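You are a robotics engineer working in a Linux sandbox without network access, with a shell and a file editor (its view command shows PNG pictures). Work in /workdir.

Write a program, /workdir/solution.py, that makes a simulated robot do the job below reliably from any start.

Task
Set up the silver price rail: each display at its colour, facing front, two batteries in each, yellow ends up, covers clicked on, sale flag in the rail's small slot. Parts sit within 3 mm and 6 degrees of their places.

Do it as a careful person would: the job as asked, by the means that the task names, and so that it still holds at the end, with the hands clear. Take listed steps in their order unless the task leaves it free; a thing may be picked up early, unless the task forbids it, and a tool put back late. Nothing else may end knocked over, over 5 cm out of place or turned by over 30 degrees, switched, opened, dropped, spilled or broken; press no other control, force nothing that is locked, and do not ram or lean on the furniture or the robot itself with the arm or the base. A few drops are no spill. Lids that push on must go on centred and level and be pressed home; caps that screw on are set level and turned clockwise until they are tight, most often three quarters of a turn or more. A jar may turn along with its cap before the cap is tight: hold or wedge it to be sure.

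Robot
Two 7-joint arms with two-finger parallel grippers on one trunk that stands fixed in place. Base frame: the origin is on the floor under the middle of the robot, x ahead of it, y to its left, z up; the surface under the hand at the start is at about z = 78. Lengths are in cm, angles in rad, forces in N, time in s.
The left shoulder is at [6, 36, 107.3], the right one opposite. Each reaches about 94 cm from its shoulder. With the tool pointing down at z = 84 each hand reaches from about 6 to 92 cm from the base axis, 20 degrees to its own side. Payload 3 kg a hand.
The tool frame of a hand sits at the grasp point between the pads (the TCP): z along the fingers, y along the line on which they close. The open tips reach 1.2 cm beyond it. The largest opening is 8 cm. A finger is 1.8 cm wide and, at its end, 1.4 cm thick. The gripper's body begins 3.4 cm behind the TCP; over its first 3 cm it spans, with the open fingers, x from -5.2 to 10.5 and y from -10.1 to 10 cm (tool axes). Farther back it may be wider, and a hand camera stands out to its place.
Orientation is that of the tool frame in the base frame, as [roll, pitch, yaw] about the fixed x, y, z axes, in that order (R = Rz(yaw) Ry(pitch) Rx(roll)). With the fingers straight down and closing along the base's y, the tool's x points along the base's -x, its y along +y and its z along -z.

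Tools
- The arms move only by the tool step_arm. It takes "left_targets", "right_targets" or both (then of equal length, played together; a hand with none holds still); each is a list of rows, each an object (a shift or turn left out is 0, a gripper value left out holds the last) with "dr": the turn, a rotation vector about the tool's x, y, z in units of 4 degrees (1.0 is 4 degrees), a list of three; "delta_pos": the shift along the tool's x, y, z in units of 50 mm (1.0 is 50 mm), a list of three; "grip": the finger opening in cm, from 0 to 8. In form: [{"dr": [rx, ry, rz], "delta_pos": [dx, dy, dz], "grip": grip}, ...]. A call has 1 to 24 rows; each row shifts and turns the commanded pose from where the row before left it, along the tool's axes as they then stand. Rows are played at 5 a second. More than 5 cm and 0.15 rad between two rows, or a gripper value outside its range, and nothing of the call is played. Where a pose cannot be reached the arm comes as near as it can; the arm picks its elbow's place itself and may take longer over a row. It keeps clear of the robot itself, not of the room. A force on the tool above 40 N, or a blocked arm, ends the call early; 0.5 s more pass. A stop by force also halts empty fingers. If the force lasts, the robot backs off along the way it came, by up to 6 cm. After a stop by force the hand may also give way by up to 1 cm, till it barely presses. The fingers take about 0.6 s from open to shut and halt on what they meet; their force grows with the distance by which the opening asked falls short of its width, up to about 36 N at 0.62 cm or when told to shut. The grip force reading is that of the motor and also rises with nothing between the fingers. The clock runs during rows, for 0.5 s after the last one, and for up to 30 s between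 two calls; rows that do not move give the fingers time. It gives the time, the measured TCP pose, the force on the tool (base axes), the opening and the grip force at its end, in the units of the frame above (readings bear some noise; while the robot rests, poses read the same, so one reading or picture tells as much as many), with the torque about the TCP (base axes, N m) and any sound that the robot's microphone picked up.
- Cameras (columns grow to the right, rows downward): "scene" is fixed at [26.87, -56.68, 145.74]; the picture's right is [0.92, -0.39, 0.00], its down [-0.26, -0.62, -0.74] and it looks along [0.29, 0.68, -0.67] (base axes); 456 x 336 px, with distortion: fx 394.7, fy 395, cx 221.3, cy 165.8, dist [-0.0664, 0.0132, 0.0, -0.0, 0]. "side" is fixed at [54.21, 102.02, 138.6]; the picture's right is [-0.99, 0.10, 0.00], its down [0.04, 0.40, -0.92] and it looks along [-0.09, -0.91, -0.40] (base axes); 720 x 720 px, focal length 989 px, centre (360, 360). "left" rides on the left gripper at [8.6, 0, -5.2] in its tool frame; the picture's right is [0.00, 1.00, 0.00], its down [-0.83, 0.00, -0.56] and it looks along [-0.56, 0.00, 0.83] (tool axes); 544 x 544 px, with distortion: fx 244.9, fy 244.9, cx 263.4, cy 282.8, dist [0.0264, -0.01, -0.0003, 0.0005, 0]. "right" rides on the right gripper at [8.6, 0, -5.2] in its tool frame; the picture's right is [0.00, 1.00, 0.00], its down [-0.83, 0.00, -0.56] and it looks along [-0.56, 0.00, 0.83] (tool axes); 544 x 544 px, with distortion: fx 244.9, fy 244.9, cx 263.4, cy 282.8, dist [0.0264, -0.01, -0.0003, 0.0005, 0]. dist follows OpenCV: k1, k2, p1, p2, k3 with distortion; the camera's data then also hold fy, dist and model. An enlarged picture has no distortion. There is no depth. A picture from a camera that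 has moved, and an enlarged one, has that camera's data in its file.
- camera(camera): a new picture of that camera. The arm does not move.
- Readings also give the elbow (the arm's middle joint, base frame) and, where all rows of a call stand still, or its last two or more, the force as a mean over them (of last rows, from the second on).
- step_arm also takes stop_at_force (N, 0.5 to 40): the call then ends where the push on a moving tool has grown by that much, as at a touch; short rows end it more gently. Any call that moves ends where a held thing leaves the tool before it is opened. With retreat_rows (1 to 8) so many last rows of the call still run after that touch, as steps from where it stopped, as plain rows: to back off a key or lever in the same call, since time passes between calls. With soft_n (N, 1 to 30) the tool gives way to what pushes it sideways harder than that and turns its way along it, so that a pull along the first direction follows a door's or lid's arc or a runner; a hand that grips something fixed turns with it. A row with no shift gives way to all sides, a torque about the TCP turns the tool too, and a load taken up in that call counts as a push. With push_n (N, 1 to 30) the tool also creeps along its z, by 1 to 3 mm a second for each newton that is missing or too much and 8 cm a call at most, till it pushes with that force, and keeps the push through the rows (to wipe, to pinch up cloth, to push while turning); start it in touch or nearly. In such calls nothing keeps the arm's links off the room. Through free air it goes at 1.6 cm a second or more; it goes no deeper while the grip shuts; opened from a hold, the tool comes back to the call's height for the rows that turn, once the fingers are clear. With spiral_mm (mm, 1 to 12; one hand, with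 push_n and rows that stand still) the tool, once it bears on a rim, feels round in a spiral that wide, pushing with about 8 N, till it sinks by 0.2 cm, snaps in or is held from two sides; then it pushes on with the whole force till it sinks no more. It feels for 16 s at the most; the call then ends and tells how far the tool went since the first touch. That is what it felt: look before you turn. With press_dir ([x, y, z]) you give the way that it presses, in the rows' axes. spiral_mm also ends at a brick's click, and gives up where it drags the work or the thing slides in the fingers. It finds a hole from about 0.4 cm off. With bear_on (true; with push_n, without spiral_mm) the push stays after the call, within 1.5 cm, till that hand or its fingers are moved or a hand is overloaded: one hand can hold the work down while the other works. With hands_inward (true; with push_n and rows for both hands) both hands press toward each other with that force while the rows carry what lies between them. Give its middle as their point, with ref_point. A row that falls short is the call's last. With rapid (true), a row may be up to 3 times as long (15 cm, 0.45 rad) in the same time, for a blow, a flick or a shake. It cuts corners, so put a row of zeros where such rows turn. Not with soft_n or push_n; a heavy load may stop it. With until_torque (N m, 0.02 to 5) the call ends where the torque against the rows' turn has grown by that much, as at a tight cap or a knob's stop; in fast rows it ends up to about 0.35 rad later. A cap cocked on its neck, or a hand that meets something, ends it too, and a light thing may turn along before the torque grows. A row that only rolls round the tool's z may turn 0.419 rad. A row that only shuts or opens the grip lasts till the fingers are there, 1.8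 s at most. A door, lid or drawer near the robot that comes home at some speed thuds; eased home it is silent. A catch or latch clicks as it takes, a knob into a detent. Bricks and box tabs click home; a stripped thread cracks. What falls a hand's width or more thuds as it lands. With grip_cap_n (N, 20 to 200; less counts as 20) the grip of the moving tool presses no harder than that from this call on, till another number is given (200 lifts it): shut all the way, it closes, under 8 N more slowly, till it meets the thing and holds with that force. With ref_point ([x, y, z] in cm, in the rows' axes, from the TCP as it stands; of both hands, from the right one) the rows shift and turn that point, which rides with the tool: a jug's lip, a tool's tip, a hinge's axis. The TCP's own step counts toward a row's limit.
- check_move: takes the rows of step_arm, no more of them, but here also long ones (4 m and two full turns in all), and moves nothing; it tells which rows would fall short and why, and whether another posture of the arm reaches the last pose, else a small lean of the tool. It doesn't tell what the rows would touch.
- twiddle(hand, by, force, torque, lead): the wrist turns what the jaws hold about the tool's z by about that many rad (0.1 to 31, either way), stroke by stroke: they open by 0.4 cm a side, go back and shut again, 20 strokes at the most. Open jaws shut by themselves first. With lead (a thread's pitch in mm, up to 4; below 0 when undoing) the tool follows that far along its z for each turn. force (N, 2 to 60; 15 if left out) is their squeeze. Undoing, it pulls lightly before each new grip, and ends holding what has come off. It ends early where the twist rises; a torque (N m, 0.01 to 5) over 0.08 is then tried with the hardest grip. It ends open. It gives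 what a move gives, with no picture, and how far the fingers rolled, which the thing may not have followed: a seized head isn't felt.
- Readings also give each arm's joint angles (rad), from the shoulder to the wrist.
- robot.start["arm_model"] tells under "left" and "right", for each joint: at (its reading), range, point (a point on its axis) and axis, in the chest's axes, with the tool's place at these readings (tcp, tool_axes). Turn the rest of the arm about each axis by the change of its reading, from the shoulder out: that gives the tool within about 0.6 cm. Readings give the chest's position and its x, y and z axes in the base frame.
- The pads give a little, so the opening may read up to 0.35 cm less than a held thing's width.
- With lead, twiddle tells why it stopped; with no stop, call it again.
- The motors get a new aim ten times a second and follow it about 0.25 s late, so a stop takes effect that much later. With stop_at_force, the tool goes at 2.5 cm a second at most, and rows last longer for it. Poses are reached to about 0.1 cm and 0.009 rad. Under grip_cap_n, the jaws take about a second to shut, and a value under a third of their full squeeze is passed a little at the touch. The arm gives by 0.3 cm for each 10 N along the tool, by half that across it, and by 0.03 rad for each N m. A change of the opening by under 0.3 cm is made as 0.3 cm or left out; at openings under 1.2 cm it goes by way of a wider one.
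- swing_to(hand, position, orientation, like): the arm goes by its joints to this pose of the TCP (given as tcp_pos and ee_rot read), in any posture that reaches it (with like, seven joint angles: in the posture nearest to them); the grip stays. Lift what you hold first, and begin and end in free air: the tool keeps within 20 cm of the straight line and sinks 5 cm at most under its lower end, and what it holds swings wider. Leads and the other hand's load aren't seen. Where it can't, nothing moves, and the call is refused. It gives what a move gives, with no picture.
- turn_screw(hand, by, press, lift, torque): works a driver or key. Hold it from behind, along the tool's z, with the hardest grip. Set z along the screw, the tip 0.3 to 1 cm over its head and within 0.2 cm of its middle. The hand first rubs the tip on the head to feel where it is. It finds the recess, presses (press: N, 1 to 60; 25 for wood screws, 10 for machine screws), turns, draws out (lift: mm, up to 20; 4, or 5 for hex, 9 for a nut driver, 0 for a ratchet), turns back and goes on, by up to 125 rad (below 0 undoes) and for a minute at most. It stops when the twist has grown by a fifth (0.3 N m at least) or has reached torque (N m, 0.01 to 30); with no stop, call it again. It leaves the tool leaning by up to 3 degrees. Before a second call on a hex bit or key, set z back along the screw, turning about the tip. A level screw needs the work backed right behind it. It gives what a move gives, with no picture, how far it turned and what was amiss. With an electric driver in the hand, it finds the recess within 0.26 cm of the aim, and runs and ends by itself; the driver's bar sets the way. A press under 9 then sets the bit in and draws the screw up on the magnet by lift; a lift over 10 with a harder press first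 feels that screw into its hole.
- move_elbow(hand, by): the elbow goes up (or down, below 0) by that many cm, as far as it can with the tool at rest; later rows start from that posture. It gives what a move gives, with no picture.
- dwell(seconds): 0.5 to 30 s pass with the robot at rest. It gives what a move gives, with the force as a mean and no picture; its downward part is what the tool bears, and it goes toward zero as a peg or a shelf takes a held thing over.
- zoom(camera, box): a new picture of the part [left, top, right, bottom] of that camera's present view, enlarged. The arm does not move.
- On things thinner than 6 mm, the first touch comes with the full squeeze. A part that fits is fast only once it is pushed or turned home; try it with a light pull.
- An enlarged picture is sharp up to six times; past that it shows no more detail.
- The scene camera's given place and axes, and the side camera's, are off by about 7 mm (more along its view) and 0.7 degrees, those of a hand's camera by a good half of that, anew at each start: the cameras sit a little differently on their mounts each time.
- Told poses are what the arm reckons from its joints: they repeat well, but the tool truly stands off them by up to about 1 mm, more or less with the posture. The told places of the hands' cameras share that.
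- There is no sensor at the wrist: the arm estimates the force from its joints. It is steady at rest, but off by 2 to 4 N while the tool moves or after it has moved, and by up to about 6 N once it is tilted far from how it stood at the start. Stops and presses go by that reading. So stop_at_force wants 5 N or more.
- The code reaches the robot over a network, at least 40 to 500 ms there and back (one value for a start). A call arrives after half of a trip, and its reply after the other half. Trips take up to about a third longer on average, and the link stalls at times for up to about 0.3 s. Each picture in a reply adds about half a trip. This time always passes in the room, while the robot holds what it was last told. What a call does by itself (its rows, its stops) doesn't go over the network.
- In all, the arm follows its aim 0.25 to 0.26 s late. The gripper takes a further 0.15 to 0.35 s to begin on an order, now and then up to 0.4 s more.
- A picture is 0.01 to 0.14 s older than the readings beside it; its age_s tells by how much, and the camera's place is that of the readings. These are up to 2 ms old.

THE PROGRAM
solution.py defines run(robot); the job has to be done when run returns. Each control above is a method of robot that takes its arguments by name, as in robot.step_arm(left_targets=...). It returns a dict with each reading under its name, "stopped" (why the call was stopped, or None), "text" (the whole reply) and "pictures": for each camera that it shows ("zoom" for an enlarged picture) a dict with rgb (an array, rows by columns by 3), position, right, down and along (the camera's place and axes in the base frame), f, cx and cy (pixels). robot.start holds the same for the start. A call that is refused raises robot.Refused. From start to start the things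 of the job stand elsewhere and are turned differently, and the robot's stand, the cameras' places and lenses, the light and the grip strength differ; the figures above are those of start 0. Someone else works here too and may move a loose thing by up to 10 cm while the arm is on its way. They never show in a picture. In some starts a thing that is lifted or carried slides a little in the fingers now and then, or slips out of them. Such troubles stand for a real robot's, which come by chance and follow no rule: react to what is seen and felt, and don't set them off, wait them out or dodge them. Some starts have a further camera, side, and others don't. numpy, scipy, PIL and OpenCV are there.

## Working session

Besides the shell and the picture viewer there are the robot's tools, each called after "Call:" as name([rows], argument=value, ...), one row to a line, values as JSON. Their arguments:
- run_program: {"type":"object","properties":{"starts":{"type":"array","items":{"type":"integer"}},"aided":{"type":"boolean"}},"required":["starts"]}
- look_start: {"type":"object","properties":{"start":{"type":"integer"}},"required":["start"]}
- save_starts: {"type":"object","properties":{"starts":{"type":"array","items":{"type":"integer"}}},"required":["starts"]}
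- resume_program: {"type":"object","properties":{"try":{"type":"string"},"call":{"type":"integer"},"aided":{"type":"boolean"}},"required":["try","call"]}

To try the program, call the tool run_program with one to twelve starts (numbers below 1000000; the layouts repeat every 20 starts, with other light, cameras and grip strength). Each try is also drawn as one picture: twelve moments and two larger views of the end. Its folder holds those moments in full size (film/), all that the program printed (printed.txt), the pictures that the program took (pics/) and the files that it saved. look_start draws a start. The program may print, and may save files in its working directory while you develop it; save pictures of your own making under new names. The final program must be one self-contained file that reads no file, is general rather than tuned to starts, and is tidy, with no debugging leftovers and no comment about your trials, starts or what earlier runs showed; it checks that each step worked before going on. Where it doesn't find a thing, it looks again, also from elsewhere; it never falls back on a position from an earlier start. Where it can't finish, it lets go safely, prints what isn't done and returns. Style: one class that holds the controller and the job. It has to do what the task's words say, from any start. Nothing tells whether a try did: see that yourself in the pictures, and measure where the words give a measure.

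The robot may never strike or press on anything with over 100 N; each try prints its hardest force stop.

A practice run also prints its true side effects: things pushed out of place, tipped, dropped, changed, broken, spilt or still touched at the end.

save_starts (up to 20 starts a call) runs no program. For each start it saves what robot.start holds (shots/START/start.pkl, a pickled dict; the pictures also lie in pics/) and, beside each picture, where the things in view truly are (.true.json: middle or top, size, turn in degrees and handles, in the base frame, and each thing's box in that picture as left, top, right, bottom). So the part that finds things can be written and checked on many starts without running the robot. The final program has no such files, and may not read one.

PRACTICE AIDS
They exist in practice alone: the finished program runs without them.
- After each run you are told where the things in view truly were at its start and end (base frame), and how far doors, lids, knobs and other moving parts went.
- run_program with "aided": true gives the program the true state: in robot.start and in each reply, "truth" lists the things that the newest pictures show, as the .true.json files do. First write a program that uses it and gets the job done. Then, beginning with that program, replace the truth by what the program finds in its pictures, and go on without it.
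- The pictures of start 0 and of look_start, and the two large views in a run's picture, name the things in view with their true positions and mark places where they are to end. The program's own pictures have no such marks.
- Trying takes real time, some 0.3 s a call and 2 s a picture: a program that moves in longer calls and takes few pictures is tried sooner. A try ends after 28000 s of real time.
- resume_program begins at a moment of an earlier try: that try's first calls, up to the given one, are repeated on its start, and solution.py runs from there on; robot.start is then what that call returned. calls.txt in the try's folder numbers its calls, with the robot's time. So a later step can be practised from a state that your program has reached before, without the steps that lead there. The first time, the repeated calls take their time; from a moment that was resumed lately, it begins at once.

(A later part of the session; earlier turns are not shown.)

```bash
cd /workdir/dev; sed -n 1,330p src/d_job.py
```

```text
    # ---- finding things

    def nearest_hand(self, point):
        return min(SIDES, key=lambda hand: norm(point - SHOULDERS[hand]) - 10 * (hand == self.hand))

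    def rail_views(self):
        """Wide pictures of the table, one after the other, from ever new places."""
        yield from [self.make_view(hand, self.robot.start["pictures"][hand]) for hand in SIDES]
        for x, y in product((60, 45, 72), (5, 25, -18)):
            self.use(self.nearest_hand(np.array([x, y, TABLE_HEIGHT])))
            yield self.look_from(np.array([x, y, TABLE_HEIGHT]), 0, 0, 40)

    def survey(self):
        """Finds the rail and the board, calibrates the cameras on them and returns the pictures."""
        for view in self.rail_views():
            self.things = []
            if not self.discover(RAIL, None, [view], np.array([60, 3, TABLE_HEIGHT + 1.4]), (26, 38, 1.2)):
                continue
            middle, views = apply(self.things.pop().pose, (-6, -4, 0)), []
            for hand, side in SIDES.items():
                self.use(hand)
                views += [self.look_from(middle + (x, y * side, 0), yaw, pitch, distance)
                          for (x, y), yaw, pitch, distance in SURVEY]
            for shape, hue, depth in ((RAIL, None, 1.5), (BOARD, BLUE, 2.9)):
                any(self.discover(shape, hue, [one], middle - Z * depth, (18, 18, 0.8)) for one in views[::len(SURVEY)])
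            if len(self.things) == 2 and self.calibrate(self.things, views):
                self.rail, self.board = self.things
                return views
        raise RuntimeError("the rail and its parts board were not found")

    def mark_hues(self, views):
        """The hues of the colour marks in front of the rail's pockets."""
        hues = []
        for y in POCKETS:
            points, sightings = apply(self.rail.pose, (-1.85, y, 1.5) + spaced(7, 0.5) * Y), []
            for view in views:
                camera = self.camera(view)
                pixels = self.project(camera, view.lens, points)[0].round().astype(int)
                inside = ((pixels >= 0) & (pixels < view.gap.shape[::-1])).all(1)
                sightings += [view.hsv[0][row, column] for column, row in pixels[inside] if view.hsv[1][row, column] > 0.4]
            angles = np.exp(1j * np.radians(sightings))
            hues.append(sightings[np.argmin(abs(angles[:, None] - angles).sum(1))])
        return hues

    def collect(self, shape, hue, wanted, views):
        """Finds the parts of one kind, with more pictures for those that the views don't show."""
        found = self.discover(shape, hue, views, apply(self.board.pose, (0, 0, -0.7)), (15, 28, 1.0), wanted)
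        while len(found) < wanted:
            found.append(new_thing(shape, hue))
            if not self.search(found[-1], self.board_spots()):
                raise RuntimeError(f"a {shape.name} was not found")
            self.things.append(found[-1])
        return found

    def board_spots(self):
        """Places on the board, each with the sides that it is to be looked at from."""
        return [(apply(self.board.pose, (-3, y, 0)), sides) for sides in SIGHTS for y in (-16, 0, 16)]

    def inspect(self, thing, pose):
        """Looks closely at where a thing may be, and takes its pose from these pictures if they show it."""
        views = [self.look_from(place(pose), yaw, pitch, 19, (pose, thing.shape.size + 1.5)) for yaw, pitch in CLOSE_UPS]
        poses = self.candidates(thing, views, self.strewn(thing, place(pose), 1.5), 6)
        score = self.scorer(thing, views)
        alike = QUARTER_TURNS[norm(abs(QUARTER_TURNS[:, :3, :3]) @ thing.shape.size - thing.shape.size, axis=1) < 0.5]
        poses = [self.climb(score, turned, np.repeat((0.15, 0.03), 3)) for best in poses[:1] for turned in best @ alike]
        return bool(poses) and self.confirm(thing, poses[score(np.array(poses), blur=0.06).argmax()], views, least=0.68)

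    def follow_neighbours(self, thing, views):
        """Notes where the loose parts next to a thing have been pushed."""
        for part in self.things:
            if part.host and not part.fitted and part is not thing and part is not self.held \
                    and gap_between([self.box(part)], [self.box(thing)]) < 4:
                poses = self.candidates(part, views, self.strewn(part, place(part.pose), 5), 3)
                ratings = self.scorer(part, views)(np.array([part.pose] + poses), blur=0.1)
                if poses and ratings[1] > max(0.62, ratings[0] + 0.1):
                    self.confirm(part, poses[0], views)

    def search(self, thing, spots):
        """Looks for a thing round each of the spots in turn."""
        for middle, sides in spots:
            if not self.held:
                self.use(self.nearest_hand(middle))
            views = [self.look_from(middle, yaw, pitch, 30) for yaw, pitch in sides]
            poses = self.candidates(thing, views, self.strewn(thing, middle, 14), 8)
            if poses and self.scorer(thing, views)(poses[0][None], blur=0.1)[0] > 0.55 and self.inspect(thing, poses[0]):
                self.follow_neighbours(thing, views)
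                return True
        return False

    def find_again(self, thing):
        """Searches for a thing that has been moved or has fallen, first round its last place."""
        middle = np.r_[place(thing.pose)[:2], place(self.board.pose)[2]]
        return self.search(thing, [(middle, sides) for sides in SIGHTS[:2]] + self.board_spots())

    # ---- planning

    def clearance(self, tool, opening, part):
        """How far the hand would be from every thing but the part; the fingertips may just touch the board."""
        ground = self.solids(self.board) + [self.table()]
        boxes = [(raised(pose, -0.4), size) for pose, size in ground]
        boxes += [box for thing in self.things if thing is not part and thing is not self.board for box in self.solids(thing)]
        return gap_between(hand_boxes(tool, opening), boxes)

    def headroom(self, tool, part):
        """How far above a pose the hand has to stay to let go of the part freely."""
        lifts = np.arange(0, 2.5, 0.1)
        free = self.clearance(frame(np.outer(lifts, Z)) @ tool, part.width + 1, part) > 0.15
        return lifts[free.argmax()] if free.any() else np.inf

    @staticmethod
    def goal(part):
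        """Where a part is to end, upright, with its host as last measured."""
        return raised(levelled(part.host.pose @ part.seat), part.shape.size[2] / 2 - part.shape.entry)

    @staticmethod
    def grasp_pose(part, hold):
        """The tool at its place on the part; straight down where it would lean only a little."""
        tool = part.pose @ hold["tool"]
        return tool_pose(place(tool), tool_yaw(tool)) if tool[2, 2] < -0.995 else tool

    def meeting(self, left, right):
        """Where a part is passed on: over the board, with the hands in these holds slanting evenly toward it."""
        across = unit(right[..., :3, 2] - left[..., :3, 2] + 0.001 * left[..., :3, 1])
        ahead = unit(np.cross(left[..., :3, 2] + right[..., :3, 2] + 0.3 * left[..., :3, 0], across))
        pose = frame(place(self.board.pose) + 24 * Z + 0 * across)
        pose[..., :3, :3] = np.stack([ahead, across, np.cross(ahead, across)], -2)
        return pose

    def passing_costs(self, left, right):
        """How hard it is for the two hands to take these holds on one part at the same time."""
        gap = gap_between(*(hand_boxes(hold["tool"], hold["width"] + 1.2) for hold in (left, right)))
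        pose = self.meeting(left["tool"], right["tool"])
        cost = strain("left", pose @ left["tool"]) + strain("right", pose @ right["tool"])
        return np.where(gap > 0.3, cost + 2 * ramp(gap, 1.0, 0.3), np.inf)

    def seating_costs(self, part, hand):
        """How hard it is to seat a part, for each of its turns and holds."""
        shape = part.shape
        tools = raised(self.goal(part), max(0.2, shape.entry - 1.8)) @ shape.turns[:, None] @ shape.holds["tool"]
        free = (self.clearance(tools, shape.holds["width"] + 1, part) > 0.15) & (tools[..., 2, 2] < -0.99)
        return np.where(free, strain(hand, tools), np.inf)

    def choose(self, part, taking_costs):
        """The next hold, from which the part gets seated with the fewest hand-overs and the least strain."""
        holds = part.shape.holds
        seating = {hand: self.seating_costs(part, hand) for hand in SIDES}
        to_go = {hand: seating[hand].min(0) + holds["cost"] for hand in SIDES}
        for passes in range(4):
            if passes:
                passing = self.passing_costs(holds[:, None], holds)
                to_go = {"left": (passing + to_go["right"]).min(1) + holds["cost"],
                         "right": (passing.T + to_go["left"]).min(1) + holds["cost"]}
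            cost, hand, index = min((cost, hand, index) for hand, costs in taking_costs.items()
                                    for index, cost in enumerate(costs + part.misses + to_go[hand]))
            if cost < np.inf:
                return SimpleNamespace(hand=hand, index=index, hold=holds[index], passes=passes,
                                       turn=part.shape.turns[seating[hand][:, index].argmin()])
        return None

    def rolled(self, pose):
        """The pose of a round part, turned about its axis till its y is level: along the rail if it stands."""
        side = np.cross(Z, pose[:3, 2]) if abs(pose[2, 2]) < 0.99 else self.rail.pose[:3, 1]
        return pose @ frame(turn=Z * np.arctan2(-side @ pose[:3, 0], side @ pose[:3, 1]))

    def plan(self, part):
        """How to pick a part up from where it is, or None if the hands can't get at it."""
        if part.shape is BATTERY:
            part.pose = self.rolled(part.pose)
        holds = part.shape.holds
        tools = np.array([self.grasp_pose(part, hold) for hold in holds])
        narrow, wide = (self.clearance(tools, holds["width"] + play, part) > 0.15 for play in (1, 2))
        costs = np.where(narrow & (tools[:, 2, 2] < -0.65), 0.5 * ~wide + 10 * (1 + tools[:, 2, 2]), np.inf)
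        plan = self.choose(part, {hand: costs + strain(hand, tools) + (hand != self.hand) for hand in SIDES})
        if plan:
            roomy = self.clearance(self.grasp_pose(part, plan.hold), plan.hold["width"] + 2, part) > 0.15
            plan.opening = plan.hold["width"] + 1 + roomy
        return plan

    # ---- handling

    @staticmethod
    def box(thing):
        return thing.pose, thing.shape.size

    def holding(self):
        """Tells whether the part is still between the fingers."""
        if self.held and self.opening < 0.55 * self.held.width:
            self.held = None
        return self.held is not None

    def grasp(self, part, hold):
        """Closes in on a part that lies ahead of the open fingers, and shuts them on it."""
        opening = self.opening
        spread = STANDING if part.pose[2, 2] > 0.99 else LOOSE
        if not self.locate(part, [self.look(self.box(part))], spread):
            return False
        tool = self.grasp_pose(part, hold)
        self.move(backed(tool, FINGERTIP + 0.6 - apply(inv(tool), corners(*self.box(part)))[:, 2].min()))
        if not self.locate(part, [self.look(self.box(part))], spread):
            return False
        tool = self.grasp_pose(part, hold)
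        if not self.feel(tool) and apply(inv(self.tool), place(tool))[2] > 0.35:
            return False
        self.grip(0)
        if abs(self.opening - hold["width"]) > 0.35:
            self.grip(opening)
            return False
        return True

    def take(self, part):
        """Notes that the working hand now holds a part."""
        self.held, part.in_tool, part.width = part, inv(self.tool) @ part.pose, self.opening

    def pick(self, part, plan):
        """Takes the part and draws it out of its place."""
        self.use(plan.hand)
        self.travel(self.grasp_pose(part, plan.hold), grip=plan.opening)
        if not self.grasp(part, plan.hold):
            part.misses[plan.index] += 1
            return False
        part.origin = part.pose
        self.take(part)
        self.rise()
        return self.holding()

    def hand_over(self, part):
        """Passes the held part to the other hand; returns that hand's plan, or None if it went wrong."""
        giver, taker = self.hand, OTHER[self.hand]
        self.locate(part, [self.look(self.box(part))], LOOSE, least=0.68)
        holds = {giver: {"tool": inv(part.in_tool), "width": part.width}, taker: part.shape.holds}
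        plan = self.choose(part, {taker: self.passing_costs(holds["left"], holds["right"])})
        if not plan:
            return None
        holds[taker] = plan.hold
        self.travel(self.meeting(holds["left"]["tool"], holds["right"]["tool"]) @ inv(part.in_tool))
        if not self.holding():
            return None
        self.hand, self.held = taker, None
        self.move(backed(part.pose @ plan.hold["tool"], 20), grip=plan.hold["width"] + 1.2)
        self.move(backed(part.pose @ plan.hold["tool"], 7))
        keeper = taker if self.grasp(part, plan.hold) else giver
        self.hand = OTHER[keeper]
        self.grip(holds[self.hand]["width"] + 1.2)
        self.move(backed(self.tool, 14), stride=2)
        self.use(keeper)
        self.take(part)
        return plan if keeper == taker and self.holding() else None

    def look_at_seat(self, part):
        """An enlarged picture of a part and of the stretch of its host that shows where its seat is."""
        size = (5.0, 14.0, 0.0) if part.host is self.rail else (2.2, 8.4, 3.0)
        middle = place(part.seat) if part.host is self.rail else Z * 2
        return self.look(self.box(part), (part.host.pose @ frame(middle), np.array(size)))

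    def measure_load(self, view):
        """Measures how the part sits in the fingers, where it may have slid."""
        return any(self.locate(self.held, [view], scale * np.array(HELD), self.tool[:3, :3], least)
                   for scale, least in ((1, 0.62), (2.5, 0.62), (1, 0.5)))

    def carry(self, part):
        """Brings the held part beside and above its seat and measures both; returns that picture."""
        for _ in range(3):
            tool = self.goal(part) @ inv(part.in_tool)
            aside = 3.0 * np.sign(tool[:2, 1] @ (SHOULDERS[self.hand] - place(tool))[:2])
            self.travel(tool @ frame(Y * aside))
            if not self.holding():
                return None
            view = self.look_at_seat(part)
            self.measure_load(view)
            if self.locate(part.host, [view], STANDING):
                return view
            if not self.find_again(self.rail):
                return None
        return None

    def line_up(self, part, shift, first_view, heights):
        """Lowers the held part to just above its seat, correcting by what each picture shows."""
        sole = corners(frame(-Z * part.shape.size[2] / 2), part.shape.size * (X + Y))
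        aside = frame(self.tool[:3, :2] @ shift)
        for height in heights:
            self.feel(raised(aside @ self.goal(part), part.shape.entry + height) @ inv(part.in_tool))
            if not self.holding():
                return False
            view = self.look_at_seat(part)
            measured = self.measure_load(view)
            self.locate(part.host, [first_view, view], MEASURED)
            miss = apply(part.pose, sole) - apply(aside @ self.goal(part), sole)
            if measured and height < 0.5 and abs(miss[:, :2]).max() < 0.06:
                break
        return True

    def standoff(self, part):
        """How high a part stands over its seat; infinite if it is not in line with the seat."""
        ends = np.outer((-0.5, 0.5), Z * part.shape.size[2])
        foot, top = apply(part.pose, ends) - apply(self.goal(part), ends)
        in_line = norm(foot[:2]) < 0.55 and norm((top - foot)[:2]) < 0.12 * part.shape.size[2] and abs(top[2] - foot[2]) < 0.5
        return foot[2] if in_line and foot[2] > -0.6 else np.inf

    def insert(self, part):
        """Sets the held part into its seat, as deep as the fingers allow."""
        first_view = self.carry(part)
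        if first_view is None:
            return False
        above = raised(self.goal(part), part.shape.entry + 2.0) @ inv(part.in_tool)
        self.travel(above)
        self.move(above)
        for attempt, shift in enumerate(RETRIES):
            if not self.line_up(part, shift, first_view, (0.4, 0.4, 0.4) if attempt else (1.3, 0.4, 0.4, 0.4)):
                return False
            short = self.headroom(self.goal(part) @ inv(part.in_tool), part)
            short = short if 0.2 < short < np.inf else -0.15
            self.feel(raised(self.tool, place(self.goal(part))[2] + short - place(part.pose)[2]))
            if not self.holding():
                return False
            self.measure_load(self.look(self.box(part)))
            if self.standoff(part) < max(short, 0) + 0.38:
                return True
            self.move(raised(self.tool, max(0.5, place(self.goal(part))[2] + part.shape.entry + 0.4 - place(part.pose)[2])))
        return False

    def press(self, part):
        """Presses on a part, harder step by step, till it clicks or the force is reached; then eases off."""
        limit = 36 if part.shape is COVER else 10
        for depth in (0.5, *[0.25] * 11):
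            pushed = self.move(raised(self.tool, -depth), stride=0.2)
            part.clicked = any(sound in str(self.reply.get("heard")) for sound in ("snap", "click"))
            force = self.reply[self.hand + "_ft_force"][2]
            if part.clicked or force > limit or not pushed:
                break
        self.move(raised(self.tool, max(0.0, force / 20)))
```

```bash
cd /workdir/dev; sed -n 331,800p src/d_job.py; cat wrap.py; cat mk.sh
```

```text
    def push_home(self, part):
        """Presses a part that is in its seat, but not home, with the shut fingers."""
        touch = tool_pose(np.r_[place(part.pose)[:2], self.top(part) + FINGERTIP], tool_yaw(self.tool))
        self.travel(touch, grip=0)
        self.feel(raised(touch, -0.2))
        self.press(part)
        self.rise()

    def let_go(self):
        part, self.held = self.held, None
        self.grip(part.width + 1.0)
        self.rise()

    def put_down(self):
        """Sets the held part down where it came from."""
        tool = self.held.origin @ inv(self.held.in_tool)
        if tool[2, 2] > -0.65:
            tool = tool_pose(place(self.held.origin))
        self.travel(tool)
        self.feel(tool)
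        if self.holding():
            self.let_go()

    def transfer(self, part, plan):
        """Takes a part to its seat, or else back to where it was."""
        plan = plan if plan and self.pick(part, plan) else None
        while plan and plan.passes:
            plan = self.hand_over(part)
        if plan:
            part.seat = part.seat @ plan.turn
        if plan and self.insert(part):
            if part.shape is COVER:
                self.press(part)
            self.let_go()
        elif self.holding():
            self.put_down()
        self.rise()

    def seen_in_seat(self, part):
        """Looks for a part in its seat if it was last over it."""
        if self.standoff(part) == np.inf:
            return False
        self.set_pose(part, self.goal(part))
        return self.locate(part, [self.look_at_seat(part)], (0.2, 0.2, 0.4, 0.03, 0.03, 0.03))

    def fit(self, part, plan):
        """Tries once to bring a part home, and looks where it then is."""
        part.tries += 1
        self.transfer(part, plan)
        for pushes in range(3):
            if not (self.seen_in_seat(part) or part.clicked or self.find_again(part)):
                raise RuntimeError(f"a {part.shape.name} was lost")
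            latched = part.shape is not COVER or part.clicked or pushes == 2
            part.fitted = latched and self.standoff(part) < 0.3
            if part.fitted or pushes == 2 or self.standoff(part) > part.shape.entry - 0.4:
                break
            self.push_home(part)

    # ---- the job

    def take_stock(self):
        """Finds all parts and gives each its seat; returns them in the stages of the job."""
        views = self.survey()
        hues = self.mark_hues(views)
        views = [views[index] for index in (0, 5, 1, 6)]
        displays = [self.collect(DISPLAY, hue, 1, views)[0] for hue in hues]
        flags = self.collect(FLAG, RED, 1, views)
        batteries = self.collect(BATTERY, YELLOW, 6, views)
        covers = self.collect(COVER, None, 3, views)
        for parts in (batteries, covers):
            parts.sort(key=lambda part: apply(inv(self.rail.pose), place(part.pose)) @ (-0.1, 1, 0))
        seats = [(self.rail, (0, y, 1.5)) for y in POCKETS]
        seats += [(display, (0, y, 3.4)) for display in displays for y in BORES]
        seats += [(display, (0, 0, 4.4)) for display in displays] + [(self.rail, (0, SLOT, 1.5))]
        for part, (host, mouth) in zip(displays + batteries + covers + flags, seats):
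            part.host, part.seat = host, frame(mouth)
        return displays, batteries, covers, flags

    def assemble(self, stages):
        """Fits the parts stage by stage, first those that are easiest to take."""
        for parts in stages:
            while waiting := [part for part in parts if not part.fitted]:
                plans = [self.plan(part) for part in waiting]
                best = np.argmin([100 * plan.passes + plan.hold["cost"] if plan else np.inf for plan in plans])
                if waiting[best].tries == 8:
                    raise RuntimeError(f"a {waiting[best].shape.name} could not be brought home")
                self.fit(waiting[best], plans[best])

    def work(self):
        try:
            self.assemble(self.take_stock())
            print("The price rail is set up.")
        except Exception as error:
            waiting = [thing.shape.name for thing in self.things if thing.host and not thing.fitted]
            print(f"Stopped: {error}. Not fitted: {', '.join(waiting) or 'all parts'}.")
            if self.holding():
                self.put_down()
        for hand in SIDES:
            self.park(hand)


def run(robot):
    RailSetter(robot).work()


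import pickle, time, traceback, os
NAMES={'display':'price display','battery':'battery','cover':'battery cover','sale flag':'sale flag','rail':'price rail','parts board':'parts board'}
SH={x.name:x for x in (BOARD,RAIL,DISPLAY,BATTERY,COVER,FLAG)}
class Spy:
    def __init__(s,r): s.r=r; s.start=r.start; s.Refused=r.Refused; s.truth=r.start.get('truth',[]); s.n=0; s.t=0; s.ev=[]
    def __getattr__(s,name):
        def f(**k):
            o=getattr(s.r,name)(**k); s.n+=1; s.truth=o.get('truth',s.truth); s.t=o.get('t',s.t)
            if name=='step_arm':
                h='left' if 'left_targets' in k else 'right'; st=o['stopped'] or ''
                far=[l[l.find('(row'):] for l in o['text'].split('\n') if 'reach' in l or 'short' in l]
                if far and 'stretched' not in far[0]: s.ev.append(f'LIMIT@{s.n} {far[0][:40]}')
                note('  step',s.n,h[0],len(k[h+'_targets']),o[h+'_tcp_pos'],'F',o[h+'_ft_force'],'w',o[h+'_width'],'q',np.array(o[h+'_joint angles']).round(1),st[20:70],o.get('heard',''),*far)
                if 'left the' in st: s.ev.append(f'SLIP@{s.n} z{o[h+"_tcp_pos"][2]}')
                elif st and 'changed by' not in st: s.ev.append(f'STOP@{s.n} {st[-50:]}')
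                if o.get('heard') and o['heard']!='snap': s.ev.append(f'heard {o["heard"]}@{s.n}')
            elif name not in ('zoom','camera'): note('  call',s.n,name,np.array(o.get(k.get('hand','left')+'_joint angles',0)),o.get('stopped')); s.ev.append(f'{name}@{s.n}')
            return o
        return f
LOG=open('log.txt','w')
def note(*a): print(*a,file=LOG,flush=True)
np.set_printoptions(precision=2,suppress=True,linewidth=250)
def show(p):
    return 'None' if not p else f"{p.hand[0]} passes {p.passes} at {place(p.hold['tool'])} way {p.hold['tool'][:3,2]} cl {p.hold['tool'][:3,1]} c {p.hold['cost']:.1f}"
class Dev(RailSetter):
    def __init__(s,r):
        super().__init__(r); s.V=[]; s.M=[]; s.ev=r.ev; s.tries=0
    def snap(s,t): return (id(t),t.shape.name,t.hue,t.pose.copy())
    def make_view(s,hand,picture):
        v=super().make_view(hand,picture); v.n=len(s.V); v.call=s.robot.n
        s.V.append(dict(call=s.robot.n,hand=hand,pic={k:x for k,x in picture.items() if k!='rgb'},screens=v.screens,load=id(v.load) if v.load else None,load_boxes=v.load_boxes,tool=s.tools[hand],truth=s.robot.truth,width=s.reply[hand+'_width'],other=(s.tools[OTHER[hand]],s.reply[OTHER[hand]+'_width'])))
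        return v
    def err(s,th,pose):
        T=[t for t in s.robot.truth if t['name']==NAMES[th.shape.name]]
        if not T or pose is None: return None
        t=min(T,key=lambda t:norm(place(pose)-t['centre']))
        return np.r_[place(pose)-t['centre'],(np.degrees(heading(pose))-t['yaw'])%180-90 if th.shape is not BATTERY else 0,np.degrees(np.arccos(np.clip(pose[2,2],-1,1))),t['tilt']]
    def measure(s,thing,views,spread,axes=AXES,least=0.5):
        rec=dict(thing=s.snap(thing),things=[s.snap(t) for t in s.things],views=[v.n for v in views],spread=spread,axes=axes,errors=dict(s.camera_errors),held=thing is s.held,call=s.robot.n,truth=s.robot.truth)
        p=super().measure(thing,views,spread,axes,least); rec.update(pose=p,rating=s.rating); s.M.append(rec)
        note('   M%d'%(len(s.M)-1),thing.shape.name,'HELD' if thing is s.held else '',[v.call for v in views],'r %.2f'%s.rating,'FAIL' if p is None else f'moved {offset(thing.pose,p,axes)*np.repeat((1,57.3),3)} err {s.err(thing,p)}', place(inv(s.tool)@p) if thing is s.held and p is not None else '')
        if p is None and s.rail and s.tries is not None: s.ev.append(f'nofit {thing.shape.name[:3]} M{len(s.M)-1} {s.rating:.2f}')
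        if p is not None and thing is s.held and norm(place(p)-place(thing.pose))>0.42: s.ev.append(f'slid {norm(place(p)-place(thing.pose)):.1f}')
        return p
    def calibrate(s,l,v):
        r=super().calibrate(l,v); note('CAL',r,[offset(np.eye(4),s.camera_errors[h])*np.repeat((1,100),3) for h in SIDES],[s.err(t,t.pose) for t in l]); return r
    def line_up(s,*a):
        s.tries+=1; return super().line_up(*a)
    def push_home(s,p):
        s.ev.append(f'push@{s.robot.n}'); return super().push_home(p)
    def find_again(s,t):
        n=s.robot.n; k=s.tries; s.tries=None; r=super().find_again(t); s.tries=k; s.ev.append(f'refind {t.shape.name}@{n} {r} {place(t.pose)} up{t.pose[2,2]:.2f} e{s.err(t,t.pose)}'); return r
    def take_stock(s):
        try:
            r=super().take_stock()
            if s.ev: print('before:',*[e for e in s.ev if not e.startswith('nofit')],end='; ')
            s.ev.clear(); return r
        except BaseException: note(traceback.format_exc()); raise
    def dump(s):
        th=[dict(vars(t),shape=t.shape.name,host=next((i for i,o in enumerate(s.things) if o is t.host),None)) for t in s.things]
        pickle.dump((th,{k:getattr(s,k) for k in ('hand','mounts','camera_errors','whites','lenses')}),open(f'state_{s.robot.n}.pkl','wb'))
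    def load(s,path):
        th,rest=pickle.load(open(path,'rb')); vars(s).update(rest)
        s.things=[SimpleNamespace(**{**vars(new_thing(SH[t['shape']],None)),**t,'shape':SH[t['shape']]}) for t in th]
        for t in s.things: t.host=None if t.host is None else s.things[t.host]
        s.rail,s.board=s.things[:2]
        return [[t for t in s.things if t.shape is x] for x in (DISPLAY,BATTERY,COVER,FLAG)]
    def choose(s,part,c):
        p=super().choose(part,c)
        if s.held: note('NEXT',show(p))
        return p
    def hand_over(s,part):
        n=s.robot.n; r=super().hand_over(part); s.ev.append(f'pass@{n} {"ok" if r else "FAILED"}'); return r
    def grasp(s,part,hold):
        r=super().grasp(part,hold)
        if not r: s.ev.append(f'nograsp@{s.robot.n}')
        return r
    def fit(s,part,plan):
        s.dump(); note('FIT',part.shape.name,place(part.pose),'call',s.robot.n,show(plan)); s.tries=0
        if not plan: s.ev.append('NOPLAN')
        try: super().fit(part,plan); r=part.fitted
        except BaseException: note(traceback.format_exc()); print(*s.ev); raise
        note('FIT END',r,s.tries,s.ev)
        print(part.shape.name[0]+s.hand[0].upper()+str(s.tries)+('' if r else ' not yet'),*s.ev,end='; '); s.ev.clear(); return r
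RESUME=None
def run(robot):
    s=Dev(Spy(robot)); t=time.time()
    try:
        if RESUME: s.take_stock=lambda: s.load(RESUME)
        s.work()
    finally:
        print(*s.ev,'real %.0f cpu %.0f pics %d'%(time.time()-t,time.process_time(),len(s.V)))
        pickle.dump((s.V,s.M,s.whites),open('log.pkl','wb'))
#!/bin/bash
# mk.sh [dev [state.pkl [extra.py]]] : builds solution.py from dev/src (with the dev wrapper if asked; state = resume from that dump)
cd /workdir/dev; cat src/*.py > ../solution.py
if [ "$1" = dev ]; then cat wrap.py >> ../solution.py; [ -n "$2" ] && echo "RESUME='$2'" >> ../solution.py; [ -n "$3" ] && cat $3 >> ../solution.py; fi
python3 -m py_compile ../solution.py; rm -rf ../__pycache__
```

```bash
cd /workdir/runs/031_start15; ls | head -40; cat printed.txt | head -20; grep -n "^FIT" log.txt | cut -c1-250
```

```text
calls.txt
film
film.png
log.pkl
log.txt
pics
printed.txt
solution.py
state_114.pkl
state_24.pkl
state_50.pkl
state_72.pkl
state_92.pkl
dL1; dL1; dL1; bR1; slid 0.4 slid 0.5 heard thud, thud@252 swing_to@308 swing_to@332 refind battery@252 False [ 52.47 -19.97  82.79] up1.00 e[-0.53 -4.47  0.89  0.    1.01  0.  ]
Stopped: a battery was lost. Not fitted: sale flag, battery, battery, battery, battery, battery, cover, cover, cover.
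slid 0.4 slid 0.5 heard thud, thud@252 swing_to@308 swing_to@332 refind battery@252 False [ 52.47 -19.97  82.79] up1.00 e[-0.53 -4.47  0.89  0.    1.01  0.  ] real 1464 cpu 154 pics 155
52:FIT display [58.4  20.47 81.88] call 24 l passes 0 at [0.  0.  1.3] way [-0. -0. -1.] cl [1. 0. 0.] c 0.0
84:FIT END True 1 []
85:FIT display [58.43  9.06 81.89] call 50 l passes 0 at [0.  0.  1.3] way [-0. -0. -1.] cl [1. 0. 0.] c 0.0
112:FIT END True 1 []
113:FIT display [58.39 -2.35 81.86] call 72 l passes 0 at [0.  0.  2.7] way [-0. -0. -1.] cl [1. 0. 0.] c 4.2
137:FIT END True 1 []
138:FIT battery [ 57.86 -20.02  81.82] call 92 r passes 0 at [0.   0.   1.32] way [-0. -0. -1.] cl [0. 1. 0.] c 0.0
164:FIT END True 1 []
165:FIT battery [ 52.85 -20.01  81.76] call 114 r passes 0 at [0.   0.   1.32] way [-0. -0. -1.] cl [0. 1. 0.] c 0.0
```

```bash
cd /workdir/runs/031_start7; cat printed.txt | head -20; grep -n "^FIT" log.txt | cut -c1-250
```

```text
dR1; dL1; dL1; bR10 slid 0.4 slid 0.6 slid 0.6 slid 0.6; bR5 slid 0.5 slid 0.5; bR1; bR14 not yet slid 0.5 slid 0.5 slid 0.5 slid 0.5 refind battery@411 True [ 59.78 -20.64  81.48] up-0.00 e[-0.12 -0.04 -0.22  0.   90.18 90.  ]; bL1; bL1; bL1 pass@473 ok; cR1 swing_to@505; cR1; cL1; sR1; The price rail is set up.
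real 2335 cpu 132 pics 227
52:FIT display [63.38 15.41 81.9 ] call 24 r passes 0 at [0.  0.  1.3] way [-0. -0. -1.] cl [-1. -0. -0.] c 0.0
82:FIT END True 1 []
83:FIT display [63.39  4.05 81.78] call 48 l passes 0 at [0.  0.  1.3] way [-0. -0. -1.] cl [1. 0. 0.] c 0.0
112:FIT END True 1 []
113:FIT display [63.37 -7.35 81.74] call 72 l passes 0 at [0.  0.  2.7] way [-0. -0. -1.] cl [1. 0. 0.] c 4.2
140:FIT END True 1 []
141:FIT battery [ 62.83 -25.08  81.72] call 94 r passes 0 at [0.   0.   1.32] way [-0. -0. -1.] cl [0. 1. 0.] c 0.0
272:FIT END True 10 ['slid 0.4', 'slid 0.6', 'slid 0.6', 'slid 0.6']
273:FIT battery [ 57.8  -25.04  81.73] call 195 r passes 0 at [0.   0.   1.32] way [-0. -0. -1.] cl [0. 1. 0.] c 0.0
351:FIT END True 5 ['slid 0.5', 'slid 0.5']
352:FIT battery [ 62.84 -20.56  81.73] call 255 r passes 0 at [0.   0.   1.32] way [-0. -0. -1.] cl [0. 1. 0.] c 0.0
376:FIT END True 1 []
377:FIT battery [ 57.81 -20.54  81.69] call 275 r passes 0 at [0.   0.   1.32] way [-0. -0. -1.] cl [0. 1. 0.] c 0.0
560:FIT END False 14 ['slid 0.5', 'slid 0.5', 'slid 0.5', 'slid 0.5', 'refind battery@411 True [ 59.78 -20.64  81.48] up-0.00 e[-0.12 -0.04 -0.22  0.   90.18 90.  ]']
561:FIT battery [ 62.85 -16.04  81.72] call 421 l passes 0 at [0.   0.   1.32] way [-0. -0. -1.] cl [0. 1. 0.] c 0.0
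587:FIT END True 1 []
588:FIT battery [ 57.84 -16.03  81.71] call 443 l passes 0 at [0.   0.   1.32] way [-0. -0. -1.] cl [0.71 0.71 0.  ] c 0.0
613:FIT END True 1 []
614:FIT battery [ 59.78 -20.64  81.48] call 464 r passes 1 at [-0.82  0.   -1.4 ] way [1. 0. 0.] cl [0. 1. 0.] c 1.4
657:FIT END True 1 ['pass@473 ok']
658:FIT cover [57.87 -9.97 80.16] call 501 r passes 0 at [0.  0.  0.5] way [-0. -0. -1.] cl [-1. -0. -0.] c 0.0
689:FIT END True 1 ['swing_to@505']
690:FIT cover [57.4   4.1  80.18] call 528 r passes 0 at [0.  0.  0.5] way [-0. -0. -1.] cl [-1. -0. -0.] c 0.0
720:FIT END True 1 []
721:FIT cover [57.42 15.44 80.3 ] call 553 l passes 0 at [0.  0.  0.5] way [-0. -0. -1.] cl [1. 0. 0.] c 0.0
751:FIT END True 1 []
752:FIT sale flag [ 71.8  -23.74  83.16] call 579 r passes 0 at [0.   0.   4.92] way [-0. -0. -1.] cl [-0. -1. -0.] c 0.0
781:FIT END True 1 []
```

```bash
cd /workdir/runs/031_start15; sed -n 138,235p log.txt | cut -c1-210
```

```text
FIT battery [ 57.86 -20.02  81.82] call 92 r passes 0 at [0.   0.   1.32] way [-0. -0. -1.] cl [0. 1. 0.] c 0.0
  step 93 l 3 [67.37, 8.54, 102.01] F [0.1, -1.7, -0.1] w 3.14 q [-0.1  0.5  0.6  1.6 -0.3  1.1 -1. ]  
  step 94 l 14 [35.97, 46.05, 110.0] F [0.2, 0.2, 1.1] w 3.14 q [-0.6 -0.8  0.2  2.7  0.2  1.2 -0.5]  
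  step 95 r 10 [57.73, -20.13, 91.31] F [0.1, 0.5, 0.9] w 3.02 q [-0.6  0.3  0.9  2.2 -0.4  0.7  0.6]  
   M72 battery  [96] r 0.89 moved [ 0.   -0.02 -0.04  0.4  -0.09 -0.05] err [-0.14 -0.04 -0.12  0.    0.24  0.  ] 
  step 97 r 2 [57.89, -19.99, 85.75] F [-0.6, 1.7, -0.7] w 3.02 q [-0.5  0.5  0.8  2.2 -0.5  0.6  0.7]  
   M73 battery  [98] r 0.86 moved [ 0.01 -0.01 -0.04  0.12  0.12 -0.03] err [-0.13 -0.05 -0.16  0.    0.35  0.  ] 
  step 99 r 9 [57.96, -19.99, 83.08] F [1.2, -0.2, -0.4] w 3.02 q [-0.4  0.5  0.7  2.2 -0.6  0.6  0.7]  
  step 100 r 1 [57.96, -19.98, 83.08] F [1.1, -0.3, -0.3] w 1.04 q [-0.4  0.5  0.7  2.2 -0.6  0.6  0.7]  
  step 101 r 8 [57.91, -19.98, 93.78] F [-0.9, 1.3, 0.5] w 1.04 q [-0.6  0.3  0.9  2.2 -0.3  0.8  0.5]  
  step 102 r 12 [67.38, -6.29, 93.81] F [1.2, 1.4, 0.6] w 1.04 q [-0.2  0.7  0.8  1.6 -0.6  1.   0.8]  
   M74 battery HELD [103] r 0.80 moved [-0.05  0.05 -0.02  0.11  0.04 -0.01] err [-0.07 -0.03 -0.22  0.    0.19  0.  ] [ 0.04 -0.02  1.32]
   M75 display  [103] r 0.74 moved [-0.07 -0.08 -0.05  0.09  0.12 -0.06] err [-0.16  0.01 -0.18 -0.28  0.18  0.  ] 
  step 104 r 2 [67.4, -3.42, 93.71] F [0.3, 2.1, -0.9] w 1.04 q [-0.1  0.7  0.8  1.6 -0.6  1.1  0.8]  
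  step 105 r 1 [67.3, -3.48, 93.17] F [-0.4, 0.9, 0.5] w 1.04 q [-0.1  0.7  0.8  1.6 -0.6  1.1  0.8]  
  step 106 r 5 [67.41, -3.56, 92.46] F [0.6, 0.3, 0.3] w 1.04 q [-0.1  0.7  0.7  1.6 -0.6  1.   0.8]  
   M76 battery HELD [107] r 0.81 moved [-0.04 -0.    0.04  0.04  0.49 -0.01] err [-0.01 -0.   -0.18  0.    0.66  0.  ] [-0.   -0.02  1.36]
   M77 display  [103, 107] r 0.79 moved [-0.01 -0.01  0.01 -0.01  0.02  0.03] err [-0.17  0.   -0.17 -0.24  0.17  0.  ] 
  step 108 r 5 [67.37, -3.44, 91.55] F [0.4, 2.9, 1.5] w 1.04 q [-0.1  0.8  0.7  1.6 -0.6  1.   0.8]  
   M78 battery HELD [109] r 0.79 moved [ 0.04 -0.   -0.03 -0.07  0.07 -0.01] err [-0.09  0.01 -0.17  0.    0.23  1.  ] [ 0.04 -0.03  1.33]
   M79 display  [103, 109] r 0.78 moved [ 0.    0.   -0.01 -0.03 -0.   -0.01] err [-0.17  0.   -0.17 -0.26  0.14  0.  ] 
  step 110 r 8 [67.37, -3.41, 89.1] F [0.2, 1.9, 1.7] w 1.04 q [-0.1  0.8  0.7  1.6 -0.6  1.   0.8]  
   M80 battery HELD [111] r 0.74 moved [ 0.04 -0.   -0.01  0.14  0.71 -0.  ] err [-0.1  -0.07 -0.23  0.    0.94  1.  ] [ 0.08 -0.03  1.32]
  step 112 r 1 [67.37, -3.41, 89.1] F [0.2, 2.5, 1.8] w 2.05 q [-0.1  0.8  0.7  1.6 -0.6  1.   0.8]  
  step 113 r 1 [67.34, -3.45, 92.42] F [2.2, 1.0, -1.0] w 2.05 q [-0.1  0.7  0.7  1.6 -0.6  1.   0.8]  
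   M81 battery  [114] r 0.69 moved [-0.03  0.02  0.04 -0.08  0.07 -0.01] err [-0.21  0.01 -0.12  0.    0.11  0.  ] 
FIT END True 1 []
FIT battery [ 52.85 -20.01  81.76] call 114 r passes 0 at [0.   0.   1.32] way [-0. -0. -1.] cl [0. 1. 0.] c 0.0
  step 115 r 6 [52.79, -19.98, 91.35] F [-1.1, 1.0, 0.2] w 3.06 q [-0.7  0.2  1.   2.4 -0.3  0.6  0.5]  
   M82 battery  [116] r 0.90 moved [ 0.03 -0.06 -0.03  0.04  0.43 -0.04] err [-0.13 -0.07 -0.17  0.    0.6   0.  ] 
  step 117 r 2 [52.88, -20.04, 85.73] F [0.9, 0.3, -0.2] w 3.06 q [-0.6  0.4  0.8  2.4 -0.5  0.6  0.7]  
   M83 battery  [118] r 0.87 moved [-0.01  0.02 -0.   -0.07  0.33 -0.01] err [-0.13 -0.05 -0.17  0.    0.92  0.  ] 
  step 119 r 9 [52.89, -20.04, 83.09] F [0.7, 0.6, 0.5] w 3.06 q [-0.5  0.4  0.8  2.4 -0.6  0.5  0.7]  
  step 120 r 1 [52.89, -20.04, 83.08] F [0.7, 0.9, 0.3] w 1.04 q [-0.5  0.4  0.8  2.4 -0.6  0.5  0.7]  
  step 121 r 8 [52.89, -20.03, 93.74] F [-0.1, 2.7, -0.4] w 1.04 q [-0.7  0.1  1.1  2.4 -0.1  0.7  0.4]  
  step 122 r 16 [67.2, -2.53, 93.84] F [-0.5, 1.6, 1.0] w 1.04 q [-0.1  0.7  0.8  1.6 -0.6  1.1  0.8]  
   M84 battery HELD [123] r 0.79 moved [-0.04 -0.03 -0.05  0.03 -0.55 -0.01] err [-0.07  0.03 -0.18  0.    0.79  1.  ] [-0.02 -0.03  1.3 ]
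   M85 display  [123] r 0.82 moved [ 0.01  0.02 -0.02  0.04  0.04  0.25] err [-0.16  0.02 -0.19 -0.01  0.18  0.  ] 
  step 124 r 3 [67.36, 0.51, 93.67] F [1.6, 0.4, 1.0] w 1.04 q [-0.   0.8  0.8  1.5 -0.6  1.1  0.8]  
  step 125 r 1 [67.35, 0.62, 93.19] F [0.7, 0.3, 1.0] w 1.04 q [-0.   0.8  0.8  1.5 -0.6  1.1  0.8]  
  step 126 r 5 [67.35, 0.53, 92.47] F [0.3, 2.0, 1.5] w 1.04 q [-0.   0.8  0.8  1.5 -0.6  1.1  0.8]  
   M86 battery HELD [127] r 0.81 moved [-0.01  0.    0.01  0.01  0.05 -0.01] err [-0.15 -0.   -0.25  0.    0.4   0.  ] [-0.03 -0.03  1.31]
   M87 display  [123, 127] r 0.82 moved [-0.   -0.01 -0.01 -0.04  0.03 -0.02] err [-0.16  0.02 -0.2  -0.03  0.15  0.  ] 
  step 128 r 5 [67.33, 0.55, 91.55] F [1.7, 1.6, 1.6] w 1.04 q [-0.   0.8  0.7  1.5 -0.6  1.1  0.9]  
   M88 battery HELD [129] r 0.72 moved [-0.01  0.02  0.26  0.06 11.39 -0.  ] err [-0.13 -0.   -0.41  0.   11.21  1.  ] [-0.03 -0.02  1.56]
   M89 display  [123, 129] r 0.82 moved [-0.01 -0.01  0.02 -0.06  0.1  -0.08] err [-0.17  0.   -0.18 -0.11  0.16  0.  ] 
  step 130 r 5 [66.98, 0.55, 91.74] F [-0.1, 1.4, -0.3] w 1.04 q [-0.   0.7  0.7  1.7 -0.7  0.8  1. ]  
   M90 battery HELD [131] r 0.70 moved [-0.41 -0.02  0.1   0.02 -8.51  0.01] err [ 0.4   0.01 -0.49  0.    8.57 12.  ] [-0.45 -0.04  1.67]
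   M91 display  [123, 131] r 0.81 moved [ 0.01  0.01  0.01  0.03 -0.09  0.11] err [-0.16  0.01 -0.17  0.    0.12  0.  ] 
  step 132 r 3 [66.83, 0.57, 91.9] F [0.2, -0.1, -0.8] w 1.04 q [-0.   0.8  0.7  1.5 -0.6  1.   0.9]  
   M92 battery HELD [133] r 0.75 moved [ 0.13 -0.01  0.1  -0.34 10.61  0.04] err [ 0.2  -0.06 -0.66  0.   10.85  3.  ] [-0.31 -0.05  1.77]
   M93 display  [123, 133] r 0.82 moved [ 0.    0.01 -0.02  0.01  0.07 -0.08] err [-0.16  0.02 -0.19 -0.07  0.17  0.  ] 
  step 134 r 9 [66.93, 0.53, 91.15] F [1.0, 0.9, 0.0] w 1.04 q [-0.   0.8  0.7  1.5 -0.6  1.   0.9] ght hand): the force on the tool changed by as muc 
   M94 battery HELD [135] r 0.67 moved [-0.04  0.02 -0.02  0.57 -1.09 -0.12] err [ 0.25  0.02 -0.57  0.    9.64  3.  ] [-0.36 -0.03  1.75]
  step 136 r 1 [66.9, 0.53, 91.92] F [1.5, 1.4, 0.1] w 1.04 q [-0.   0.8  0.7  1.5 -0.6  1.   0.9]  
  step 137 r 4 [66.66, 0.46, 91.87] F [1.1, 0.4, 1.6] w 1.04 q [-0.   0.7  0.7  1.7 -0.7  0.8  1. ]  
   M95 battery HELD [138] r 0.71 moved [-0.06 -0.02  0.14 -0.99  5.63  0.26] err [ 0.45 -0.05 -0.62  0.    5.45 13.  ] [-0.42 -0.05  1.89]
   M96 display  [123, 138] r 0.80 moved [-0.    0.01  0.03  0.01 -0.11  0.09] err [-0.16  0.03 -0.16  0.01  0.13  0.  ] 
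  step 139 r 3 [66.29, 0.69, 91.9] F [1.6, 2.8, 0.1] w 1.04 q [ 0.   0.6  0.6  1.7 -0.8  0.7  1.1]  
   M97 battery HELD [140] r 0.72 moved [-0.13  0.01  0.02  0.6  -2.76 -0.17] err [ 0.56  0.   -0.61  0.    2.77 18.  ] [-0.54 -0.04  1.91]
   M98 display  [123, 140] r 0.80 moved [-0.   -0.01  0.01  0.03 -0.09  0.09] err [-0.17  0.01 -0.15  0.1   0.18  0.  ] 
  step 141 r 2 [66.34, 0.52, 91.99] F [0.7, 2.0, 0.2] w 1.04 q [ 0.   0.7  0.6  1.7 -0.8  0.8  1. ]  
   M99 battery HELD [142] r 0.76 moved [-0.2  -0.01 -0.01 -0.04 -9.37  0.02] err [ 0.75 -0.06 -0.57  0.    9.42 16.  ] [-0.74 -0.05  1.91]
   M100 display  [123, 142] r 0.80 moved [ 0.   -0.01 -0.03 -0.    0.03 -0.06] err [-0.16  0.   -0.18  0.04  0.17  0.  ] 
  step 143 r 10 [66.38, 0.48, 90.52] F [2.1, 1.6, 4.4] w 1.04 q [ 0.   0.7  0.6  1.7 -0.8  0.7  1.1] ght hand): the force on the tool changed by as muc 
   M101 battery HELD [144] r 0.70 moved [ 0.12  0.02 -0.03 -0.17  2.73  0.02] err [ 0.67 -0.07 -0.61  0.    6.73 16.  ] [-0.62 -0.03  1.87]
  step 145 r 1 [66.36, 0.48, 91.84] F [2.6, -0.3, 2.3] w 1.04 q [ 0.   0.7  0.6  1.7 -0.8  0.8  1. ]  
  step 146 r 2 [66.37, 0.57, 92.1] F [1.2, 1.7, 1.0] w 1.04 q [ 0.   0.7  0.7  1.6 -0.7  0.9  0.9]  
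   M102 battery HELD [147] r 0.74 moved [-0.05  0.   -0.02  0.66 -2.99 -0.08] err [ 0.59 -0.04 -0.66  0.    2.73  9.  ] [-0.68 -0.03  1.85]
   M103 display  [123, 147] r 0.81 moved [ 0.01  0.01 -0.04 -0.05  0.18 -0.07] err [-0.15  0.01 -0.21 -0.03  0.17  0.  ] 
  step 148 r 2 [66.47, 0.52, 91.96] F [1.2, 1.1, 1.5] w 1.04 q [-0.   0.7  0.7  1.6 -0.6  0.9  0.9]  
   M104 battery HELD [149] r 0.74 moved [ 0.27 -0.02 -0.04 -0.94  8.52  0.17] err [ 0.37 -0.04 -0.63  0.    8.03  6.  ] [-0.4  -0.05  1.81]
   M105 display  [123, 149] r 0.80 moved [-0.01  0.    0.05  0.09 -0.12  0.15] err [-0.16  0.01 -0.17  0.12  0.2   0.  ] 
  step 150 r 2 [66.43, 0.54, 91.92] F [1.4, 2.4, 1.0] w 1.04 q [ 0.   0.7  0.6  1.7 -0.7  0.8  1. ]  
   M106 battery HELD [151] r 0.73 moved [-0.32 -0.    0.08  0.21 -8.65 -0.01] err [ 0.76 -0.01 -0.56  0.    8.63 14.  ] [-0.72 -0.05  1.89]
   M107 display  [123, 151] r 0.81 moved [ 0.01  0.   -0.02 -0.04  0.02 -0.02] err [-0.15  0.01 -0.19  0.1   0.16  0.  ] 
  step 152 r 9 [66.38, 0.6, 90.49] F [0.7, 2.1, 2.1] w 1.04 q [ 0.   0.7  0.6  1.7 -0.8  0.8  1. ] ght hand): the force on the tool changed by as muc 
   M108 battery HELD [153] r 0.66 moved [ 0.2   0.02 -0.09  0.53  3.03 -0.07] err [ 0.51 -0.06 -0.53  0.    5.52 14.  ] [-0.52 -0.03  1.81]
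  step 154 r 1 [66.38, 0.54, 91.82] F [0.3, 1.8, 0.0] w 1.04 q [ 0.   0.7  0.6  1.7 -0.7  0.8  1. ]  
  step 155 r 3 [66.63, 0.52, 91.91] F [0.3, 2.1, 0.0] w 1.04 q [ 0.   0.7  0.7  1.6 -0.6  0.9  0.9]  
   M109 battery HELD [156] r 0.76 moved [ 0.31 -0.01 -0.   -0.05 10.39  0.  ] err [ 0.2   0.01 -0.67  0.   10.66  9.  ] [-0.21 -0.04  1.8 ]
   M110 display  [123, 156] r 0.78 moved [ 0.   -0.01  0.07  0.02 -0.23  0.55] err [-0.15  0.01 -0.12  0.65  0.26  0.  ] 
  step 157 r 2 [66.66, 0.51, 91.91] F [-0.1, 1.8, 1.5] w 1.04 q [ 0.1  0.6  0.6  1.8 -0.8  0.7  1.1]  
   M111 battery HELD [158] r 0.70 moved [-0.08  0.02 -0.01  0.39 -0.5  -0.13] err [ 0.39 -0.05 -0.52  0.    0.92 19.  ] [-0.29 -0.02  1.8 ]
   M112 display  [123, 158] r 0.79 moved [-0.01  0.   -0.01  0.04 -0.05 -0.19] err [-0.16  0.01 -0.13  0.46  0.33  0.  ] 
  step 159 r 2 [66.55, 0.49, 91.95] F [-0.1, 1.9, 0.7] w 1.04 q [ 0.   0.6  0.6  1.8 -0.8  0.7  1.1]  
   M113 battery HELD [160] r 0.70 moved [-0.21 -0.03  0.18 -0.83  2.13  0.3 ] err [ 0.61 -0.03 -0.67  0.    2.58 19.  ] [-0.5  -0.05  1.98]
   M114 display  [123, 160] r 0.80 moved [-0.01 -0.   -0.02  0.02  0.12 -0.25] err [-0.17  0.01 -0.14  0.21  0.27  0.  ] 
  step 161 r 9 [66.61, 0.38, 90.85] F [-0.8, 2.4, 2.4] w 1.04 q [ 0.   0.7  0.6  1.8 -0.8  0.7  1.1] ght hand): the force on the tool changed by as muc 
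   M115 battery HELD [162] r 0.73 moved [ 0.02  0.02 -0.08  0.56 -3.95 -0.18] err [ 0.53 -0.03 -0.61  0.    1.77 19.  ] [-0.48 -0.03  1.9 ]
  step 163 r 1 [66.49, 0.38, 91.9] F [0.2, 2.2, 0.2] w 1.04 q [ 0.   0.6  0.6  1.8 -0.8  0.7  1.1]  
  step 164 r 3 [66.36, 0.62, 92.02] F [1.5, 1.1, 1.7] w 1.04 q [ 0.   0.6  0.6  1.7 -0.8  0.7  1.1]  
   M116 battery HELD [165] r 0.73 moved [-0.03 -0.02 -0.05 -0.61 -4.07  0.16] err [ 0.57  0.   -0.59  0.    4.22 17.  ] [-0.51 -0.05  1.85]
   M117 display  [123, 165] r 0.80 moved [-0.    0.    0.   -0.01  0.01 -0.02] err [-0.17  0.01 -0.14  0.19  0.25  0.  ] 
  step 166 r 1 [66.38, 0.63, 91.91] F [0.0, 2.9, 0.0] w 1.04 q [ 0.   0.7  0.6  1.7 -0.7  0.8  1. ]  
   M118 battery HELD [167] r 0.71 moved [-0.03  0.    0.1   0.06  4.5  -0.  ] err [ 0.54 -0.02 -0.67  0.    4.4  13.  ] [-0.54 -0.04  1.95]
   M119 display  [123, 167] r 0.79 moved [-0.02 -0.01  0.03 -0.08 -0.04 -0.1 ] err [-0.19 -0.01 -0.11  0.09  0.21  0.  ] 
  step 168 r 3 [66.26, 0.56, 92.02] F [1.0, 2.9, -0.5] w 1.04 q [ 0.1  0.6  0.6  1.7 -0.8  0.7  1.1]  
```

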